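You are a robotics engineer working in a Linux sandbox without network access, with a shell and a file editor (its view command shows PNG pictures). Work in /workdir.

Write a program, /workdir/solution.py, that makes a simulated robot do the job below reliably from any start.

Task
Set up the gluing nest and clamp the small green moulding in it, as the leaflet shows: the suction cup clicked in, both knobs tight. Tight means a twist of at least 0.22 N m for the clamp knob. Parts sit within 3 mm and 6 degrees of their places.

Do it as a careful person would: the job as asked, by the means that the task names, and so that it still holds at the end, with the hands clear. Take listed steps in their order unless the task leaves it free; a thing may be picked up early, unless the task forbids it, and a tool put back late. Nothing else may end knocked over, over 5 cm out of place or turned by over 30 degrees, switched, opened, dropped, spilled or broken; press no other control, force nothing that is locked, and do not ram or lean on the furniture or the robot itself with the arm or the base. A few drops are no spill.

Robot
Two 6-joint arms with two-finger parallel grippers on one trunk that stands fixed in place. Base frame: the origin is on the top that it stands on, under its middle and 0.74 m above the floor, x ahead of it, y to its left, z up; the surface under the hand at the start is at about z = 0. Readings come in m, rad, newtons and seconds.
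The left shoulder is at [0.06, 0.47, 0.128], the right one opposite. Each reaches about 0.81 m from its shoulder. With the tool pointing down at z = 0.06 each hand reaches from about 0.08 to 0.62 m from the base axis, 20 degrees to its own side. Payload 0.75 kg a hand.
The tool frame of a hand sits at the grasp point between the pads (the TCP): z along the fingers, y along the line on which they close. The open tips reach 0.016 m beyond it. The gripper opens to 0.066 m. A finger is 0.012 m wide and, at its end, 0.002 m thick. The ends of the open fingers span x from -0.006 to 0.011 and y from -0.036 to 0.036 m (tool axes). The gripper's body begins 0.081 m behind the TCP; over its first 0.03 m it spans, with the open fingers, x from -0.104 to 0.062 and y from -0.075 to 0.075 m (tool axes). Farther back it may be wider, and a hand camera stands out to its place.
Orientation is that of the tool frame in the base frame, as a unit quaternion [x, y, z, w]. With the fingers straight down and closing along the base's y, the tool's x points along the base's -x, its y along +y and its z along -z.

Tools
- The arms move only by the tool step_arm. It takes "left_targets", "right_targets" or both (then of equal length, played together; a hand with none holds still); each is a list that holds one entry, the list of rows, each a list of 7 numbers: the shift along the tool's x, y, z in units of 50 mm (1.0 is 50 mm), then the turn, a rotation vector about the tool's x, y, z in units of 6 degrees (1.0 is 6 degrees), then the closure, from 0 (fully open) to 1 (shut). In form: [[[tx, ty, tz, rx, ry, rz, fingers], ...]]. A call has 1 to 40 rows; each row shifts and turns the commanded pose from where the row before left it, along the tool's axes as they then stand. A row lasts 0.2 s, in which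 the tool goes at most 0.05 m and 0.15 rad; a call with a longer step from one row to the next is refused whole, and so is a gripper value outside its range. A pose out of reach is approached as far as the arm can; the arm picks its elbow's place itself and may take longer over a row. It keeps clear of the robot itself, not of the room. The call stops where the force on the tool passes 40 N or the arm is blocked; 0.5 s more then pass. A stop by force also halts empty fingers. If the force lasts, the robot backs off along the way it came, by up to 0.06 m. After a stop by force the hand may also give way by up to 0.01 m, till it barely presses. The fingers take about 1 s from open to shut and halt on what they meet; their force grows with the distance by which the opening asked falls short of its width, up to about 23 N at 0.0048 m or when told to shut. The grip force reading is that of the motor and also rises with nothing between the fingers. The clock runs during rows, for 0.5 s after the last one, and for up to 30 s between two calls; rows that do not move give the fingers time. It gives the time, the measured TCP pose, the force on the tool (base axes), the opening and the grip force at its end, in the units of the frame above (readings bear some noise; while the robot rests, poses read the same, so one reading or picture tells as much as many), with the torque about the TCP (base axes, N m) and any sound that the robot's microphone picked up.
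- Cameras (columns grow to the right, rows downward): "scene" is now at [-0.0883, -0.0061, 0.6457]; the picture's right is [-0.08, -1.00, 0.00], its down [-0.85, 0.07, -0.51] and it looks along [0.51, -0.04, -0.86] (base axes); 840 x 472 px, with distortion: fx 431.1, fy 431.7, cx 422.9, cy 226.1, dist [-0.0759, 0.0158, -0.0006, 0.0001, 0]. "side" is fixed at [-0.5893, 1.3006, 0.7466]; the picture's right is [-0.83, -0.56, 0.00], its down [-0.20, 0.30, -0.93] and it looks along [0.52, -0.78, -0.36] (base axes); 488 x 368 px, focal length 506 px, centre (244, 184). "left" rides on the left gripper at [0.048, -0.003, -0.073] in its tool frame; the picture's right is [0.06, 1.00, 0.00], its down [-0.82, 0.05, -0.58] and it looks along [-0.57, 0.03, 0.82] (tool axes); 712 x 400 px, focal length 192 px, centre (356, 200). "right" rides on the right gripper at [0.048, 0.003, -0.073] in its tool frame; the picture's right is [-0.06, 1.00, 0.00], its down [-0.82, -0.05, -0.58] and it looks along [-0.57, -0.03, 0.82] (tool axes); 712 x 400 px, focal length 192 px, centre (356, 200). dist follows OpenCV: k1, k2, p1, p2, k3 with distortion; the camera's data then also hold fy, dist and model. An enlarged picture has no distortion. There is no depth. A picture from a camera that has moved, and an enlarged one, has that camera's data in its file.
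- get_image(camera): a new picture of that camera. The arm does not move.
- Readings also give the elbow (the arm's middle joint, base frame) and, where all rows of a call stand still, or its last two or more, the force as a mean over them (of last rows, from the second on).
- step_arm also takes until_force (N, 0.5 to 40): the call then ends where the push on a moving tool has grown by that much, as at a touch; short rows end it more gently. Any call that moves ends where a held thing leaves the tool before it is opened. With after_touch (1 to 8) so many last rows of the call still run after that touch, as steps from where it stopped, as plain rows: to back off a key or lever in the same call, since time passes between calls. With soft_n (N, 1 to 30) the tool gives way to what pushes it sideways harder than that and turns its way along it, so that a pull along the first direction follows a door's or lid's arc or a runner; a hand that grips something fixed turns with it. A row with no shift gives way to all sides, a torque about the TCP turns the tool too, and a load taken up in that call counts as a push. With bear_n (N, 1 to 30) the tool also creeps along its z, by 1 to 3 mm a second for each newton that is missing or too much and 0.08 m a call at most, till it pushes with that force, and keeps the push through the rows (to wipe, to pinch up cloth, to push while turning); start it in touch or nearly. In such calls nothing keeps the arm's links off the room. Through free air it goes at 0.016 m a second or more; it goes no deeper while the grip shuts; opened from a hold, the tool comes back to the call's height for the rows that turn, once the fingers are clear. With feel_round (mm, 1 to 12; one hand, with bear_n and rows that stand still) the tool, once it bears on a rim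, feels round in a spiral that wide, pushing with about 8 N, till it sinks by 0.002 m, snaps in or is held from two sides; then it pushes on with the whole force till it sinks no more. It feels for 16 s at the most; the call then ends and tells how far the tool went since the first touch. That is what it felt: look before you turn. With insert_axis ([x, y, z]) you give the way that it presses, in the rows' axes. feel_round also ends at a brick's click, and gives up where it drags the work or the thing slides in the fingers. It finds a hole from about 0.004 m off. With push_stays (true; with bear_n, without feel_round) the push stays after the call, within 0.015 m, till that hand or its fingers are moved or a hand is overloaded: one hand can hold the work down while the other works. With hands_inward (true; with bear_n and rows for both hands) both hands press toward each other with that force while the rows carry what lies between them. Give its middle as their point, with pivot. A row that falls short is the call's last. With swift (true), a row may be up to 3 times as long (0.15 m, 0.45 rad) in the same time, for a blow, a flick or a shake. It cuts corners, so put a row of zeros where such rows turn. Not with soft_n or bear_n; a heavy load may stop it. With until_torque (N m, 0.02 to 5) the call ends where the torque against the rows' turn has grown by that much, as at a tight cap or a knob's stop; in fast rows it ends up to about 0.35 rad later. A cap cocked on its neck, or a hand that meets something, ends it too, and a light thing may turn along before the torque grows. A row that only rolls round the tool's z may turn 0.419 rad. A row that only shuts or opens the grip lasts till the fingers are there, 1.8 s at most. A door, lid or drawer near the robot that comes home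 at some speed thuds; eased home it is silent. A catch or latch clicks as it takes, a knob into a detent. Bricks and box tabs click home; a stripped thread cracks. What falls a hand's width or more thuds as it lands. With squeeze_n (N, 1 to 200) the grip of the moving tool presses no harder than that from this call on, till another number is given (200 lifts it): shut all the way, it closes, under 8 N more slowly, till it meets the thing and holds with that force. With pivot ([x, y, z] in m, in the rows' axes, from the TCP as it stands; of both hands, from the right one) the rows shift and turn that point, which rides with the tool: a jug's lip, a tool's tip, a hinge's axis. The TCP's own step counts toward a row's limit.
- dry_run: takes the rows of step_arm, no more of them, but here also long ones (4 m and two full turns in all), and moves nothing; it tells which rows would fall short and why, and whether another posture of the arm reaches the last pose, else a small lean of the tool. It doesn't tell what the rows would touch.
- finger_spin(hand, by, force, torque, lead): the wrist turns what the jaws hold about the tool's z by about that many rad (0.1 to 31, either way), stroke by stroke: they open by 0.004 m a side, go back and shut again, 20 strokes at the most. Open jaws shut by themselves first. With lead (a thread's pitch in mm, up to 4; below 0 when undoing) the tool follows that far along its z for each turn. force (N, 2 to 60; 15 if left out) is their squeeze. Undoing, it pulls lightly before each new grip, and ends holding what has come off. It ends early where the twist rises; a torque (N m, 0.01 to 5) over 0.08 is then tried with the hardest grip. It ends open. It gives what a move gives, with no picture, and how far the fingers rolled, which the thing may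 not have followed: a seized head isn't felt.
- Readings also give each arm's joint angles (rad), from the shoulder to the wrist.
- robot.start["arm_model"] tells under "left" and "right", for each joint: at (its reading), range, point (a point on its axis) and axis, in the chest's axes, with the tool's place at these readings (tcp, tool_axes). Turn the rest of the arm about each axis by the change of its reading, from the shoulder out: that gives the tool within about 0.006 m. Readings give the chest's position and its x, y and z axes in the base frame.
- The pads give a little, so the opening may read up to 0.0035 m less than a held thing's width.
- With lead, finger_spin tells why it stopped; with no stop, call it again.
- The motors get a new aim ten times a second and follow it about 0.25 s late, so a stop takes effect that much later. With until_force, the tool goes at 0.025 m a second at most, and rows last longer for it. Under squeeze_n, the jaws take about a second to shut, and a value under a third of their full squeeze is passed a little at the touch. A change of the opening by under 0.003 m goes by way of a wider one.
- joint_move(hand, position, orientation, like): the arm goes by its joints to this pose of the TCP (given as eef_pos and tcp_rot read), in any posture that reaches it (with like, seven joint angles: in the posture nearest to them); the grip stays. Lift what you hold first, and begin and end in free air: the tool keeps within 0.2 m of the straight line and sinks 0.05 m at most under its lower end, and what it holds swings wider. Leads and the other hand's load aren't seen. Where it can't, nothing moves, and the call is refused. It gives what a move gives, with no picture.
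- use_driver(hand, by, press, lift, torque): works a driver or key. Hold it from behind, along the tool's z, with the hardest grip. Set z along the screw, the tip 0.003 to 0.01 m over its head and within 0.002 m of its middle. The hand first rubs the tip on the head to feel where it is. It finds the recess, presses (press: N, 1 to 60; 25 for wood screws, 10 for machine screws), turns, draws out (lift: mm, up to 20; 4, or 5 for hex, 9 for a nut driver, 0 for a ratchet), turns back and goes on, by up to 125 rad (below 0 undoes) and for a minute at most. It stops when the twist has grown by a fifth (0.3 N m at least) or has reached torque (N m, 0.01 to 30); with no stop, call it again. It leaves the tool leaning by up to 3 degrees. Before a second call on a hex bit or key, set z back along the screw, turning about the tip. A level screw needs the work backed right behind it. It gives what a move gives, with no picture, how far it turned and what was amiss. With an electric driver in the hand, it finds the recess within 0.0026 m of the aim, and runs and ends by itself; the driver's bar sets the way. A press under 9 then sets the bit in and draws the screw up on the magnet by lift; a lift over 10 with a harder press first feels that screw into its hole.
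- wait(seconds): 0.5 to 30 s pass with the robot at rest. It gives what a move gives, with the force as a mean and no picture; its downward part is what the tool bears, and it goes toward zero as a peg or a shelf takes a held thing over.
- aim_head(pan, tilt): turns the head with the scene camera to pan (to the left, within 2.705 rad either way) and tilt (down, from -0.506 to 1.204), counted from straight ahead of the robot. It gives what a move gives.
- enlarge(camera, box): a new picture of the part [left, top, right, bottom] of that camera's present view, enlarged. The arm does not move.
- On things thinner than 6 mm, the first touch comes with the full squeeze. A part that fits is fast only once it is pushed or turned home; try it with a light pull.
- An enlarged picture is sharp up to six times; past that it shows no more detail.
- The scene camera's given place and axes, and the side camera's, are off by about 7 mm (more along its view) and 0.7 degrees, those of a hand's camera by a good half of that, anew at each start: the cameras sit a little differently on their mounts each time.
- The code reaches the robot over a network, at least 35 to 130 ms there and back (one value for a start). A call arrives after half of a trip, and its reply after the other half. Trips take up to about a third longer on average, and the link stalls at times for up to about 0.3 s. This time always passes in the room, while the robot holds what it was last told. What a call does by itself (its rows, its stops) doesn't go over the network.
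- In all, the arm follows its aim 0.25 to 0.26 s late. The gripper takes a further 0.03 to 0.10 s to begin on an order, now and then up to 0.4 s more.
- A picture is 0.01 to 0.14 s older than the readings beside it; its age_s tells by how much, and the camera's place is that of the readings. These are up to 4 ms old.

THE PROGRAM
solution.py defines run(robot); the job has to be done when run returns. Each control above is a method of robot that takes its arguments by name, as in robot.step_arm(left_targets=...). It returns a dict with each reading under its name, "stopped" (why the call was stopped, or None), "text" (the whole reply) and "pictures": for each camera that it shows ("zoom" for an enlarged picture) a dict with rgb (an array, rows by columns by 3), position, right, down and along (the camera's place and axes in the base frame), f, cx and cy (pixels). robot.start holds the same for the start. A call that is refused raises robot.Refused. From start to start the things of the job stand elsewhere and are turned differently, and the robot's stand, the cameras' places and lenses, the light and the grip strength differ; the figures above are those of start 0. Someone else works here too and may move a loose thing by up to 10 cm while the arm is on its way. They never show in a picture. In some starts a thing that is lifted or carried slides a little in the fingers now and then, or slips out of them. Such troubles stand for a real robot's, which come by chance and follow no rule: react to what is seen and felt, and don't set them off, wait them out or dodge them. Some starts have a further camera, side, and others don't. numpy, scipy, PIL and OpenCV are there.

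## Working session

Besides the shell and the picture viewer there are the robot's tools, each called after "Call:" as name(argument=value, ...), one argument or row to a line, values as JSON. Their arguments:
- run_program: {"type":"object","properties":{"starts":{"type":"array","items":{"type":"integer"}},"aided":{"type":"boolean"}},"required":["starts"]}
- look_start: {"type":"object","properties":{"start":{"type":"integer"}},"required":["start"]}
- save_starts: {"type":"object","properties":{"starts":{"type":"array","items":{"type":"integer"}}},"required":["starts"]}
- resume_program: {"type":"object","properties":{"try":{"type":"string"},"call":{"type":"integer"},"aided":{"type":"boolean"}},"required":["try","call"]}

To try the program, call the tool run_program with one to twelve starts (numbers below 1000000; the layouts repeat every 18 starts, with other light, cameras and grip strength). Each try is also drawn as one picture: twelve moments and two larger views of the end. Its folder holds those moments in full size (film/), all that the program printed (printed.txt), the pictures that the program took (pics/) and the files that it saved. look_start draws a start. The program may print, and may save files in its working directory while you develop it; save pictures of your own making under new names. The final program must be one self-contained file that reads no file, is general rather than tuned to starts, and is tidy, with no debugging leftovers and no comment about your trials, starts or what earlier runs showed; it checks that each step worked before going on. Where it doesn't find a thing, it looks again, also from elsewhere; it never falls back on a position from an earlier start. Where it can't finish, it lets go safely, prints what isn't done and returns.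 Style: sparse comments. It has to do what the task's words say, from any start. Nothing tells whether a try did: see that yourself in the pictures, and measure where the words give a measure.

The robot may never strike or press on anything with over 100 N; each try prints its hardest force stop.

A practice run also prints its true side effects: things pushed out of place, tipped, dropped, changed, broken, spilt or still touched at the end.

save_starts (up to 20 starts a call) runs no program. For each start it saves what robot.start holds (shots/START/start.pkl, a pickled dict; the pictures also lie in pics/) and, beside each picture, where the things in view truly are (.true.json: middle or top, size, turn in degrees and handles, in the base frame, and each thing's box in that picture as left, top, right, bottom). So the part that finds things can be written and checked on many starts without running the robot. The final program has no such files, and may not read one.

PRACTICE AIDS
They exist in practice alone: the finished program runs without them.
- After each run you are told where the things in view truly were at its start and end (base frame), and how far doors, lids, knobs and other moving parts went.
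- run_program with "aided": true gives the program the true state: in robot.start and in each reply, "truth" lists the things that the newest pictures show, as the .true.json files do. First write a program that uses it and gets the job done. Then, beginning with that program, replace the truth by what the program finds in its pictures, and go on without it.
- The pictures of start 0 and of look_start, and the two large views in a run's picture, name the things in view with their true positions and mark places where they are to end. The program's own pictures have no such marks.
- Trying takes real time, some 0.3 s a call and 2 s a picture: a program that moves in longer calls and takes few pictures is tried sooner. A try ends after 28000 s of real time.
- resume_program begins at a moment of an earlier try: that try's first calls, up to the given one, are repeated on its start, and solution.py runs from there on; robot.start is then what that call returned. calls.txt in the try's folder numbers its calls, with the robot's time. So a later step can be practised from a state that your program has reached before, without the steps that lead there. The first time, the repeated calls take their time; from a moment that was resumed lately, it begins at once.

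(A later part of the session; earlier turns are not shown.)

```bash
cd /workdir && wc -l src/*.py dev/*.py && cat src/a_geom.py src/b_shape.py
```

```text
    99 src/a_geom.py
   127 src/b_shape.py
   188 src/c_vision.py
   159 src/d_models.py
   245 src/e_arm.py
   101 src/f_parts.py
   225 src/g_plan.py
   184 src/h_find.py
    18 dev/a1.py
    10 dev/a2.py
    15 dev/a3.py
    10 dev/a4.py
    12 dev/a5.py
    18 dev/a6.py
    41 dev/a7.py
    17 dev/a8.py
    29 dev/a9.py
    33 dev/b1.py
    11 dev/b2.py
    25 dev/b3.py
    15 dev/b4.py
     6 dev/b5.py
    17 dev/b6.py
     8 dev/b7.py
    18 dev/b8.py
    10 dev/b9.py
    38 dev/base0.py
    11 dev/c1.py
    46 dev/c2.py
    11 dev/core.py
    19 dev/d1.py
    25 dev/d2.py
     9 dev/d3.py
    15 dev/d4.py
    24 dev/devlog.py
    31 dev/e1.py
    46 dev/e2.py
    42 dev/e3.py
    10 dev/e4.py
    37 dev/f1.py
     9 dev/f2.py
    24 dev/f3.py
    48 dev/f4.py
    43 dev/g1.py
    41 dev/g2.py
    38 dev/g3.py
    31 dev/g4.py
    97 dev/g5.py
    26 dev/kin0.py
     1 dev/todo.py
    30 dev/util.py
   185 dev/v0.py
   204 dev/x1.py
    12 dev/x2.py
    23 dev/x3.py
  2817 total
"""Sets up the gluing nest and clamps the moulding in it, in the order of the leaflet."""
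import heapq
import itertools

import cv2
import numpy as np
from scipy.spatial.transform import Rotation

MM = 1e-3
DEG = np.pi / 180
RNG = np.random.default_rng(0)
norm = np.linalg.norm


# Geometry: poses are 4 x 4 matrices, twists are (shift, rotation vector).

def rotv(v):
    a = float(norm(v))
    if a < 1e-12:
        return np.eye(3)
    x, y, z = np.asarray(v) / a
    K = np.array([[0, -z, y], [z, 0, -x], [-y, x, 0]])
    return np.eye(3) + np.sin(a) * K + (1 - np.cos(a)) * K @ K


def rot_x(a):
    c, s = np.cos(a), np.sin(a)
    return np.array([[1, 0, 0], [0, c, -s], [0, s, c]])


def rot_y(a):
    c, s = np.cos(a), np.sin(a)
    return np.array([[c, 0, s], [0, 1, 0], [-s, 0, c]])


def rot_z(a):
    c, s = np.cos(a), np.sin(a)
    return np.array([[c, -s, 0], [s, c, 0], [0, 0, 1]])


def frame(R=None, p=None):
    T = np.eye(4)
    if R is not None:
        T[:3, :3] = R
    if p is not None:
        T[:3, 3] = p
    return T


def inv(T):
    return frame(T[:3, :3].T, -T[:3, :3].T @ T[:3, 3])


def apply(T, P):
    return np.asarray(P) @ T[:3, :3].T + T[:3, 3]


def shifted(T, d):
    return frame(T[:3, :3], T[:3, 3] + d)


def raised(T, height):
    return shifted(T, [0, 0, height])


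def twist(x):
    return frame(rotv(x[3:]), x[:3])


def untwist(T):
    return np.r_[T[:3, 3], Rotation.from_matrix(T[:3, :3]).as_rotvec()]


def adjoint(T):
    R, p = T[:3, :3], T[:3, 3]
    return np.block([[R, np.cross(p, R.T).T], [np.zeros((3, 3)), R]])


def between(A, B, u):
    turn = untwist(inv(A) @ B)[3:]
    return frame(A[:3, :3] @ rotv(turn * u), A[:3, 3] + u * (B[:3, 3] - A[:3, 3]))


def angle(a, b):
    return float(np.arctan2(norm(np.cross(a, b)), np.dot(a, b)))


def spread(mm, deg):
    return np.diag(np.r_[np.broadcast_to(mm, 3) * MM, np.broadcast_to(deg, 3) * DEG] ** 2)


def spread_at(T, about, mm, deg):
    """A spread given along the axes of the frame `about`, as seen from the pose T."""
    A = adjoint(inv(T) @ about)
    return A @ spread(mm, deg) @ A.T


DOWN = np.diag([-1.0, 1.0, -1.0])
UP = np.array([0.0, 0.0, 1.0])


class Shape:
    """Edges and solids of a thing. Sizes are given in mm, with z as its main axis."""

    def __init__(self):
        self.curves, self.flanks, self.rounds, self.hulls, self.bores, self.skin = [], [], [], [], [], []

    def circle(self, x, y, z, r, n=24):
        a = np.linspace(0, 2 * np.pi, n, endpoint=False) + 0.1 * r
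        c, s, o = np.cos(a), np.sin(a), np.zeros(n)
        self.curves.append((np.c_[x + r * c, y + r * s, o + z] * MM, np.c_[-s, c, o]))
        return self

    def line(self, a, b, n):
        a, b = np.array(a, float), np.array(b, float)
        u = (np.arange(n)[:, None] + 0.5) / n
        self.curves.append(((a + u * (b - a)) * MM, np.tile((b - a) / norm(b - a), (n, 1))))
        return self

    def outline(self, poly, z, corner, gap):
        poly = np.array(poly, float)
        for a, b in zip(poly, np.roll(poly, -1, 0)):
            d = (b - a) / norm(b - a) * corner
            self.line((*(a + d), z), (*(b - d), z), max(3, int(norm(b - a) / gap)))
        return self

    def flank(self, x, y, a, b, n):
        """The outline of a cone between the (radius, height) pairs a and b."""
        u = (np.arange(n) + 0.5) / n
        (r0, z0), (r1, z1) = a, b
        sizes = np.c_[np.tile([x, y], (n, 1)), r0 + u * (r1 - r0), z0 + u * (z1 - z0)] * MM
        self.flanks.append(np.c_[sizes, np.full(n, (r1 - r0) / (z1 - z0))])
        return self

    def lathe(self, x, y, profile, gap=6.0):
        for (r0, z0), (r1, z1) in zip(profile, profile[1:]):
            if z1 > z0:
                self.rounds.append(np.array([x, y, r0, z0, r1, z1]) * MM)
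                rings = []
                for u in np.linspace(0, 1, int((z1 - z0) / gap) + 2):
                    r = r0 + u * (r1 - r0)
                    a = np.linspace(0, 2 * np.pi, max(4, int(r * 7 / gap)), endpoint=False)
                    rings.append(np.c_[x + r * np.cos(a), y + r * np.sin(a), a * 0 + z0 + u * (z1 - z0)] * MM)
                self.skin.append(np.vstack(rings))
        return self

    def loft(self, low, high, gap=7.0):
        """The convex solid between two polygons in space."""
        low, high = np.array(low, float) * MM, np.array(high, float) * MM
        middle = np.r_[low, high].mean(0)
        faces = [low[:3], high[:3]] + [(a, b, c) for a, b, c in zip(low, np.roll(low, -1, 0), high)]
        normals = np.array([np.cross(b - a, c - a) for a, b, c in faces])
        points = np.array([f[0] for f in faces])
        normals *= (np.sign(((points - middle) * normals).sum(1)) / norm(normals, axis=1))[:, None]
        self.hulls.append((normals, (normals * points).sum(1)))
        rings = np.linspace(low, high, int(norm(high - low, axis=1).max() / (gap * MM)) + 2)
        self.skin.append(np.vstack([np.linspace(a, b, int(norm(b - a) / (gap * MM)) + 1, endpoint=False)
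                                    for ring in rings for a, b in zip(ring, np.roll(ring, -1, 0))]))
        return self

    def prism(self, poly, z0, z1, gap=7.0):
        return self.loft([(*p, z0) for p in poly], [(*p, z1) for p in poly], gap)

    def box(self, x0, x1, y0, y1, z0, z1, gap=7.0):
        return self.prism([(x0, y0), (x1, y0), (x1, y1), (x0, y1)], z0, z1, gap)

    def hole(self, x, y, z0, z1, r, mouth, depth=1.25):
        """A through hole with chamfered mouths."""
        for z, d in ((z0, depth), (z1, -depth)):
            self.circle(x, y, z, mouth, 20).circle(x, y, z + d, r, 16)
        profile = [(mouth, z0 - 1), (mouth, z0), (r, z0 + depth), (r, z1 - depth), (mouth, z1), (mouth, z1 + 1)]
        self.bores.append((x * MM, y * MM, np.array(profile) * MM))
        return self

    def finish(self):
        self.points = np.vstack(self.skin)
        self.rounds = np.reshape(self.rounds, (-1, 6))
        self.middle = (self.points.min(0) + self.points.max(0)) / 2
        self.radius = norm(self.points - self.middle, axis=1).max()
        self.low, self.high = self.points.min(0) - MM, self.points.max(0) + MM
        return self

    def distance(self, P):
        """A lower bound of the distance from the solids, below zero inside. Holes count as filled."""
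        d = np.full(len(P), 1.0)
        if len(self.rounds):
            x, y, r0, z0, r1, z1 = self.rounds.T[:, :, None]
            r = r0 + np.clip((P[:, 2] - z0) / (z1 - z0), 0, 1) * (r1 - r0)
            d = np.maximum(np.hypot(P[:, 0] - x, P[:, 1] - y) - r, np.maximum(z0 - P[:, 2], P[:, 2] - z1)).min(0)
        for normals, offsets in self.hulls:
            d = np.minimum(d, (normals @ P.T - offsets[:, None]).max(0))
        return d

    def hides(self, P, eye, grow=-0.15 * MM):
        """Which of the points P this shape hides from the eye."""
        ray = eye - P
        length = norm(ray, axis=1)
        ray /= length[:, None]
        with np.errstate(divide='ignore', invalid='ignore'):
            a, b = (self.low - grow - P) / ray, (self.high + grow - P) / ray
        enter, leave = np.maximum(np.fmin(a, b).max(1), 0.5 * MM), np.minimum(np.fmax(a, b).min(1), length)
        crossing = np.flatnonzero(leave > enter)
        hidden = np.zeros(len(P), bool)
        if len(crossing):
            t = enter[crossing, None] + (leave - enter)[crossing, None] * np.linspace(0, 1, 36) ** 1.5
            Q = (P[crossing, None] + t[..., None] * ray[crossing, None]).reshape(-1, 3)
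            inside = np.flatnonzero(self.distance(Q) < grow)
            for x, y, profile in self.bores:
                z = Q[inside, 2]
                r = np.interp(z, profile[:, 1], profile[:, 0], 0, 0)
                inside = inside[np.hypot(Q[inside, 0] - x, Q[inside, 1] - y) > r - grow]
            hidden[crossing[inside // t.shape[1]]] = True
        return hidden

    def edges(self, eye):
        """Points and tangents of the edges that may be seen from the eye."""
        P, T = [np.vstack(a) for a in zip(*self.curves)]
        if self.flanks:
            x, y, r, z, k = np.vstack(self.flanks).T
            c = (r - k * (z - eye[2])) / np.maximum(np.hypot(eye[0] - x, eye[1] - y), 1e-6)
            seen = np.abs(c) < 0.97
            for side in (1, -1):
                a = np.arctan2(eye[1] - y, eye[0] - x) + side * np.arccos(np.clip(c, -1, 1))
                P = np.vstack([P, np.c_[x + r * np.cos(a), y + r * np.sin(a), z][seen]])
                T = np.vstack([T, np.c_[k * np.cos(a), k * np.sin(a), np.ones(len(a))][seen]])
        return P, T
```

```bash
cd /workdir && cat src/c_vision.py src/d_models.py
```

```text
def given_pose(picture):
    axes = np.array([picture['right'], picture['down'], picture['along']], float).T
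    return frame(Rotation.from_matrix(axes).as_matrix(), picture['position'])


class View:
    """A picture without distortion, with the pose of its camera."""

    def __init__(self, picture, pose):
        self.pose, self.rgb = pose, np.asarray(picture['rgb'])
        self.f, self.centre = picture['f'], np.array([picture['cx'], picture['cy']]) - 0.5
        self.size = np.array(self.rgb.shape[1::-1])
        self.tones = cv2.GaussianBlur(np.sqrt(self.rgb.astype(np.float32) / 255), (0, 0), 0.7)
        self.levels = None

    def blot(self, mask, shape, T, margin):
        """Clears the pixels that a shape covers."""
        for solid in shape.skin:
            Q = apply(inv(self.pose) @ T, solid)
            Q = Q[Q[:, 2] > 0.01]
            if len(Q):
                outline = cv2.convexHull(np.rint(self.project(Q)).astype(np.int32))
                cv2.fillPoly(mask, [outline], 0)
                cv2.polylines(mask, [outline], True, 0, int(2 * margin * self.f / Q[:, 2].mean()) + 1)

    def project(self, Q):
        return self.f * Q[..., :2] / np.maximum(Q[..., 2:], 1e-3) + self.centre

    def pixel(self, P):
        return self.project(apply(inv(self.pose), P))

    def ground(self, uv, z):
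        ray = np.c_[(np.reshape(uv, (-1, 2)) - self.centre) / self.f, np.ones(np.size(uv) // 2)] @ self.pose[:3, :3].T
        return self.pose[:3, 3] + ray * (z - self.pose[2, 3]) / np.minimum(ray[:, 2:], -1e-3)

    def within(self, uv, border=3):
        return ((uv > border) & (uv < self.size - 1 - border)).all(-1)

    def sample(self, image, uv):
        uv = uv.astype(np.float32)
        return cv2.remap(image, uv[..., 0], uv[..., 1], cv2.INTER_LINEAR, borderMode=cv2.BORDER_REPLICATE)

    def nearest_edges(self, uv, normals, reach):
        """Offset and strength of the best edge along each normal."""
        k = int(np.ceil(2 * reach.max())) + 3
        d = np.arange(-k, k + 1) * 0.5
        along = normals[:, ::-1] * [1, -1]
        line = uv[:, None] + d[None, :, None] * normals[:, None]
        tones = sum(self.sample(self.tones, line + o * along[:, None]) for o in (-1.5, 0, 1.5))
        g = norm(tones[:, 2:] - tones[:, :-2], axis=2) / 3
        d, a, b, c, r = d[2:-2], g[:, :-2], g[:, 1:-1], g[:, 2:], reach[:, None]
        value = np.where((b >= a) & (b > c) & (np.abs(d) <= r) & (b > 0.012), np.sqrt(b) * np.exp(-(d / r) ** 2), 0)
        i, j = np.arange(len(uv)), value.argmax(1)
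        a, b, c, found = a[i, j], b[i, j], c[i, j], value[i, j] > 0
        offset = d[j] + 0.25 * (a - c) / np.minimum(a - 2 * b + c, -1e-9)
        return np.where(found, offset, 0), np.where(found, b, 0)

    def edge_level(self, level):
        """Edge strength in eight directions, at a scale of 2 ** level."""
        if self.levels is None:
            gx, gy = (cv2.Sobel(self.tones, cv2.CV_32F, a, 1 - a, scale=0.125) for a in (1, 0))
            a, b = (cv2.GaussianBlur(t.sum(2), (0, 0), 0.8) for t in (gx * gx - gy * gy, 2 * gx * gy))
            power = np.hypot(a, b) + 1e-12
            m = np.maximum(np.sqrt(power) - 2 * np.sqrt(np.median(power[::3, ::3])), 0)
            turns = np.arange(8, dtype=np.float32) * np.float32(np.pi / 4)
            maps = [m / (m + 0.02) * np.maximum((a * np.cos(t) + b * np.sin(t)) / power, 0) ** 2 for t in turns]
            self.levels = []
            for _ in range(6):
                S = np.array([cv2.GaussianBlur(e, (0, 0), 0.8) for e in maps])
                self.levels.append(S - 0.6 * S.mean(0))
                maps = [cv2.dilate(e, np.ones((3, 3)))[::2, ::2] for e in maps]
        return self.levels[level]

    def visible(self, shape, T, blockers=()):
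        """Seen edge points of a shape at the pose T: points, pixels, normals, pixel Jacobians, depths."""
        C = inv(self.pose) @ T
        eye = inv(C)[:3, 3]
        P, tangents = shape.edges(eye)
        Q = apply(C, P)
        seen = np.flatnonzero((Q[:, 2] > 0.02) & self.within(self.project(Q)))
        seen = seen[~shape.hides(P[seen], eye)]
        for other, pose in blockers:
            rel = inv(pose) @ T
            seen = seen[~other.hides(apply(rel, P[seen]), apply(rel, eye), getattr(other, 'halo', -0.15 * MM))]
        P, Q = P[seen], Q[seen]
        uv = self.project(Q)
        t = self.project(Q + 1e-4 * tangents[seen] @ C[:3, :3].T) - uv
        t /= norm(t, axis=1)[:, None] + 1e-12
        D = np.zeros((len(P), 2, 3))
        D[:, 0, 0] = D[:, 1, 1] = 1
        D[:, :, 2] = -Q[:, :2] / Q[:, 2:]
        D = (D * (self.f / Q[:, 2])[:, None, None]) @ C[:3, :3]
        return P, uv, t[:, ::-1] * [1, -1], np.concatenate([D, np.cross(P[:, None], D)], 2), Q[:, 2]


class Camera:
    def __init__(self, robot, name):
        self.robot, self.name = robot, name

    def blockers(self):
        return []

    def look(self, centre=None, radius=None):
        """A picture of the whole view, or of what lies within `radius` of a point."""
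        data, pose = self.robot.start['pictures'][self.name], self.viewpoint
        size = np.array(data['rgb'].shape[1::-1])
        middle = half = size / 2
        if centre is not None:
            Q = apply(inv(pose), centre)
            Q[2] = max(Q[2], 0.04)
            xy = Q[:2] / Q[2]
            k1, k2 = (0, 0) if data.get('dist') is None else data['dist'][:2]
            uv = data['f'] * xy * (1 + k1 * (xy @ xy) + k2 * (xy @ xy) ** 2) + [data['cx'], data['cy']]
            half = size * np.clip(data['f'] * radius * norm(Q) / Q[2] ** 2 / size[1], 1 / 12, 1 / 2)
            middle = np.clip(uv, half, size - half)
        box = [int(round(c)) for c in (*(middle - half), *(middle + half))]
        return View(self.robot.enlarge(camera=self.name, box=box)['pictures']['zoom'], pose)


class Head(Camera):
    def __init__(self, robot):
        super().__init__(robot, 'scene')
        self.viewpoint = given_pose(robot.start['pictures']['scene'])

    def aim(self, pan, tilt):
        self.robot.aim_head(pan=pan, tilt=tilt)
        self.viewpoint = given_pose(self.robot.get_image(camera='scene')['pictures']['scene'])


class Fit:
    """A fitted pose, what the pictures alone tell of it, and the share and count of edge points found."""

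    def __init__(self, pose, info, share, count):
        self.pose, self.info, self.share, self.count = pose, info, share, count

    def merit(self):
        return self.share * min(self.count / 45, 1)


def search(view, shape, T, cov, blockers=(), tries=4000):
    """Coarse-to-fine random search for the pose near T that lays the most edges on the picture's."""
    P, _, normals, J, _ = view.visible(shape, T, blockers)
    if len(P) < 12:
        return T, 0.0
    some = RNG.permutation(len(P))[:160]
    P, normals, J = P[some].astype(np.float32), normals[some], J[some]
    bins = np.round(np.arctan2(normals[:, 1], normals[:, 0]) / (np.pi / 8)).astype(int) % 8
    W, A = np.linalg.inv(cov), np.einsum('nia,nib->ab', J, J) / len(P)
    C = inv(view.pose) @ T
    top = next((k for k in range(1, 5) if np.linalg.det(cov @ (W + A / 4.0 ** k)) < (tries / 4) ** 2), 5)
    X = RNG.standard_normal((tries, 6)) @ np.linalg.cholesky(cov).T * 1.2
    X[0] = 0
    for level in np.repeat(np.arange(top, -1, -1), 2):
        S = view.edge_level(level)
        R = (C[:3, :3] @ Rotation.from_rotvec(X[:, 3:]).as_matrix()).astype(np.float32)
        Q = P @ R.transpose(0, 2, 1) + apply(C, X[:, :3]).astype(np.float32)[:, None]
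        q = np.rint(view.project(Q) / 2.0 ** level).astype(int)
        u, v = np.clip(q[..., 0], 0, S.shape[2] - 1), np.clip(q[..., 1], 0, S.shape[1] - 1)
        score = (S[bins, v, u] * ((u == q[..., 0]) & (v == q[..., 1]))).mean(1) - 0.002 * ((X @ W) * X).sum(1)
        X = X[np.argsort(-score)[:40]]
        step = np.linalg.cholesky(np.linalg.inv(W + A / (0.55 * 2.0 ** level) ** 2))
        X = np.vstack([X, np.repeat(X, 20, 0) + RNG.standard_normal((20 * len(X), 6)) @ step.T])
    return T @ twist(X[0]), score.max()


def refine(view, shape, T, cov, prior, blockers=()):
    W, fit = np.linalg.inv(cov), Fit(T, np.zeros((6, 6)), 0.0, 0)
    for reach in (1.2, 0.8, 0.6, 0.5, 0.5):
        P, uv, normals, J, depth = view.visible(shape, T, blockers)
        if len(P) < 8:
            break
        per_mm = view.f / depth * MM
        r = reach * np.maximum(per_mm, 2.5)
        offset, strength = view.nearest_edges(uv, normals, np.maximum(r, 1.3))
        J = np.einsum('ni,nia->na', normals, J)
        w = np.minimum(strength / 0.05, 1) / (1 + (offset / (0.4 * r)) ** 2) / (0.36 + (0.15 * per_mm) ** 2)
        H = J.T @ (J * w[:, None])
        T = T @ twist(np.linalg.solve(H + W, J.T @ (w * offset) - W @ untwist(inv(prior) @ T)))
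        found = (strength > 0.018) & (np.abs(offset) < np.maximum(0.8, 0.3 * per_mm))
        fit = Fit(T, H, found.mean(), found.sum())
    return fit


def locate(view, shape, T, cov, blockers=(), rounds=1):
    fits = (refine(view, shape, search(view, shape, T, cov, blockers)[0], cov, T, blockers) for _ in range(rounds))
    return max(fits, key=lambda fit: fit.share * np.sqrt(fit.count))


# The things, measured in mm. A part's origin is the middle of its lower end.

PLATE_TOP = 20 * MM


def plate_shape():
    s = Shape().box(-85, 85, -135, 135, -20, -0.1, 40).outline([(-85, -135), (85, -135), (85, 135), (-85, 135)], 0, 5, 5)
    s.outline([(-66, 12.2), (-66, -12.2), (-80.2, 0)], 0.2, 1, 2.5)
    for sx, sy in itertools.product((1, -1), (1, -1)):
        s.circle(42 * sx, 45 * sy, 0, 9.5, 30).hole(42 * sx, 45 * sy, -30, 0, 6.25, 7.25, 1.5)
        s.circle(72 * sx, 122 * sy, 1, 6.5).circle(11 * sx, 48 * sy, 12, 1.8, 10)
        s.lathe(11 * sx, 48 * sy, [(3, 0), (3, 10.8), (1.8, 12)]).flank(11 * sx, 48 * sy, (2.9, 2), (2.9, 8), 3)
    for side in (1, -1):
        s.lathe(0, 90 * side, [(3.9, 0), (3.9, 64.5), (3, 65.7)]).circle(0, 90 * side, 65.7, 3, 16)
        s.lathe(0, 115 * side, [(3, 0), (3, 48.2), (1.8, 49.4)]).circle(0, 115 * side, 49.4, 1.8, 12)
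        s.flank(0, 90 * side, (3.87, 5), (3.87, 62), 20).flank(0, 115 * side, (3, 5), (3, 44), 14)
    return s.circle(0, 0, 0, 8.5, 30).hole(0, 0, -30, 0, 5.2, 6.2, 1.5).finish()


def turned_shape(profile, rims, flanks):
    s = Shape().lathe(0, 0, profile)
    for r, z in rims:
        s.circle(0, 0, z, r, 30 if r > 6 else 16)
    for a, b, n in flanks:
        s.flank(0, 0, a, b, n)
    return s


def pin_shape():
    profile = [(4.2, 0), (6, 1.8), (6, 15), (12, 15), (12, 18), (7.15, 18), (7.15, 47.2), (4.15, 47.2), (4.15, 53.3), (1.2, 57.3)]
    rims = [(4.2, 0), (12, 15), (12, 18), (7.15, 18), (7.15, 47.2), (4.15, 47.2), (1.2, 57.3)]
    flanks = [((6, 2), (6, 14), 6), ((7.15, 19), (7.15, 46), 16), ((4.15, 48), (4.15, 53), 4), ((4.15, 53.3), (1.2, 57.3), 4)]
    return turned_shape(profile, rims, flanks).finish()


def cup_shape():
    profile = [(2.9, 0), (4.9, 2), (4.9, 12.2), (8.8, 12.2), (8.8, 26.6), (12.5, 31), (8.8, 35.3), (14, 42.4), (14, 43.5)]
    rims = [(2.9, 0), (8.8, 12.2), (8.8, 26.6), (12.5, 31), (14, 43.5)]
    flanks = [((4.9, 3), (4.9, 11.5), 6), ((8.8, 13), (8.8, 25.6), 8)]
    return turned_shape(profile, rims, flanks + [(a, b, 4) for a, b in zip(profile[4:7], profile[5:8])]).finish()


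def spacer_shape():
    s = turned_shape([(10, 0), (10, 35)], [(9.85, 0.15), (9.85, 34.85)], [((10, 1), (10, 34), 17)])
    return s.hole(0, 0, 0, 35, 4.45, 5.7).finish()


def washer_shape():
    profile = [(11.5, 0), (12, 0.5), (12, 4.5), (11.5, 5)]
    return turned_shape(profile, profile, []).hole(0, 0, 0, 5, 4.35, 5.1, 0.85).finish()


def block_shape():
    poly = [(-20, -8), (20, -8), (20, 8), (-20, 8)]
    s = Shape().prism([(-20, -6.5), (-18.5, -8), (18.5, -8), (20, -6.5), (20, 6.5), (18.5, 8), (-18.5, 8), (-20, 6.5)], 0, 32)
    s.outline(poly, 0, 2, 2.5).outline(poly, 32, 2, 2.5)
    for x, y in poly:
        s.flank(x - 2.5 * np.sign(x), y - 2.5 * np.sign(y), (2.5, 2), (2.5, 30), 10)
    return s.hole(-11, 0, 0, 32, 3.3, 4.6).hole(11, 0, 0, 32, 3.3, 4.6).finish()


def strap_shape():
    poly = [(-34, -11), (20, -11), (43, -5), (43, 5), (20, 11), (-34, 11)]
    s = Shape().prism(poly, 0, 12).outline(poly, 0, 2, 2.7).outline(poly, 12, 2, 2.7)
    return s.hole(0, 0, 0, 12, 4.45, 5.65).hole(-25, 0, 0, 12, 3.5, 4.75).finish()


def moulding_shape():
    poly = [(-56, -60), (56, -60), (56, 36), (84, 36), (84, 60), (-56, 60)]
    s = Shape().box(-56, 56, -60, 60, 0, 3).box(55, 84, 36, 60, 0, 3).outline(poly, 3, 5, 4).outline(poly, 0, 5, 8)
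    for x, y in ((-42, 45), (-42, -45), (42, -45)):
        s.hole(x, y, 0, 3, 5.05, 5.1, 0.05)
    s.lathe(0, 0, [(9, 1), (9, 21)]).flank(0, 0, (9, 5), (9, 19), 8)
    return s.circle(0, 0, 21, 8.6, 30).circle(0, 0, 21, 4.8).finish()


def knob_shape():
    s = Shape().lathe(0, 0, [(9, 0), (9, 9), (15.6, 9), (15.6, 23.5)]).circle(0, 0, 23.5, 4.3).circle(0, 0, 23.5, 15.4, 30)
    a = np.arange(49) * np.pi / 24
    star = np.c_[np.cos(a), np.sin(a)] * (16.9 + 1.1 * np.cos(12 * a))[:, None]
    for p, q in zip(star, star[1:]):
        s.line((*p, 22.9), (*q, 22.9), 1).line((*p, 9), (*q, 9), 1)
    for p in star[:48:4]:
        s.line((*p, 10), (*p, 22), 4)
        s.skin.append(np.array([(*p, 9), (*p, 16), (*p, 22.9)]) * MM)
    return s.flank(0, 0, (9, 1), (9, 8), 4).circle(0, 0, 0, 9).circle(0, 0, 0, 4.3).finish()


def stand_shape(depth, width, height, screw):
    poly = [(-depth, -width), (depth, -width), (depth, width), (-depth, width)]
    s = Shape().prism(poly, 0, height, 20).outline(poly, height, 3, 4).outline(poly, 0, 3, 8)
    for x, y in poly:
        s.circle(x - screw * np.sign(x), y - screw * np.sign(y), height + 0.5, 3.3, 12)
    return s


def rack_shape():
    s = stand_shape(22, 105, 19.7, 7)
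    for y in (-75, -25, 25, 75):
        s.circle(0, y, 19.7, 6.5, 16)
    return s.finish()


def holder_shape():
    s = stand_shape(19.7, 49.7, 11.7, 6.7)
    for y in (-25, 25):
        s.lathe(0, y, [(7, 12), (7, 24), (3.5, 24), (3.5, 28)]).circle(0, y, 28, 2.7, 12)
    return s.finish()


def leaflet_shape():
    """The leaning card, with the origin in the middle of its foot; the room behind it counts as taken."""
    s = Shape().loft([(0, -210, 0), (200, -210, 0), (200, 210, 0), (0, 210, 0)],
                     [(135, -210, 265), (200, -210, 265), (200, 210, 265), (135, 210, 265)], 60)
    s.line((0, -205, 1), (0, 205, 1), 60)
    for y in (-210, 210):
        s.line((2, y, 4), (70, y, 137), 30)
    return s.finish()


def finger_shape(side):
    """A finger in the tool frame, with the jaws shut."""
    sections = [(-2.2, 7.8, 0, 1.8, 16), (-22, 18.5, 5.6, 28, -40), (-30, 29, 7, 30, -55), (-24, 22, 7, 32, -81)]
    rings = [[(a, side * c, z), (b, side * c, z), (b, side * d, z), (a, side * d, z)] for a, b, c, d, z in sections]
    s = Shape().loft(rings[0], rings[1], 5).loft(rings[1], rings[2], 10).loft(rings[2], rings[3], 12)
    s.halo = 0.7 * MM
    return s.finish()


def palm_shape():
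    s = Shape().box(-38, 32, -75, 75, -115, -81, 12).box(-38, 32, -26, 26, -215, -115, 20).box(41, 63, -13, 13, -94, -72, 10)
    mount = [(-60, -108), (-96, -92), (-107, -120), (-77, -142), (-38, -137)]
    s.loft([(x, -23, z) for x, z in mount], [(x, 23, z) for x, z in mount], 12)
    s.lathe(0, 0, [(48, -240), (48, -160)], 15)
    s.halo = 2 * MM
    return s.finish()


def fingertip_edges(opening):
    s = Shape()
    for side in (1, -1):
        y = opening / MM / 2
        s.line((-1.2, side * y, 16), (6.8, side * y, 16), 8)
        for corner, slope, length in (((7.8, y + 1.8), (0.19, 0.47), 30), ((-2.2, y), (-0.355, 0.1), 45)):
            a, d = np.array([corner[0], side * corner[1], 16]), np.array([slope[0], side * slope[1], -1])
            s.line(a + d, a + d * length, 20)
    return s.box(0, 1, 0, 1, -90, -89).finish()


PLATE, RACK, HOLDER, LEAFLET, PALM = plate_shape(), rack_shape(), holder_shape(), leaflet_shape(), palm_shape()
FINGERS = {side: finger_shape(side) for side in (1, -1)}
WALL = Shape().box(0, 50, -900, 900, 0, 700, 2000).box(-68, 0, -900, 900, 238, 300, 2000).finish()
POST = Shape().lathe(0, 0, [(52, 0), (52, 42), (38, 42), (38, 92)], 20).loft(
    *([(x - back, y, z) for x, y in ((-20, -20), (20, -20), (20, 20), (-20, 20))] for back, z in ((0, 90), (160, 530))), 40).finish()
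ARM_BASE = Shape().lathe(0, 0, [(108, 0), (108, 25), (75, 25), (75, 130)], 25).box(-200, 0, -60, 60, 0, 70, 40).finish()
PINCH = np.array([2.8, 0, 13]) * MM
FULL_OPENING = 66 * MM
```

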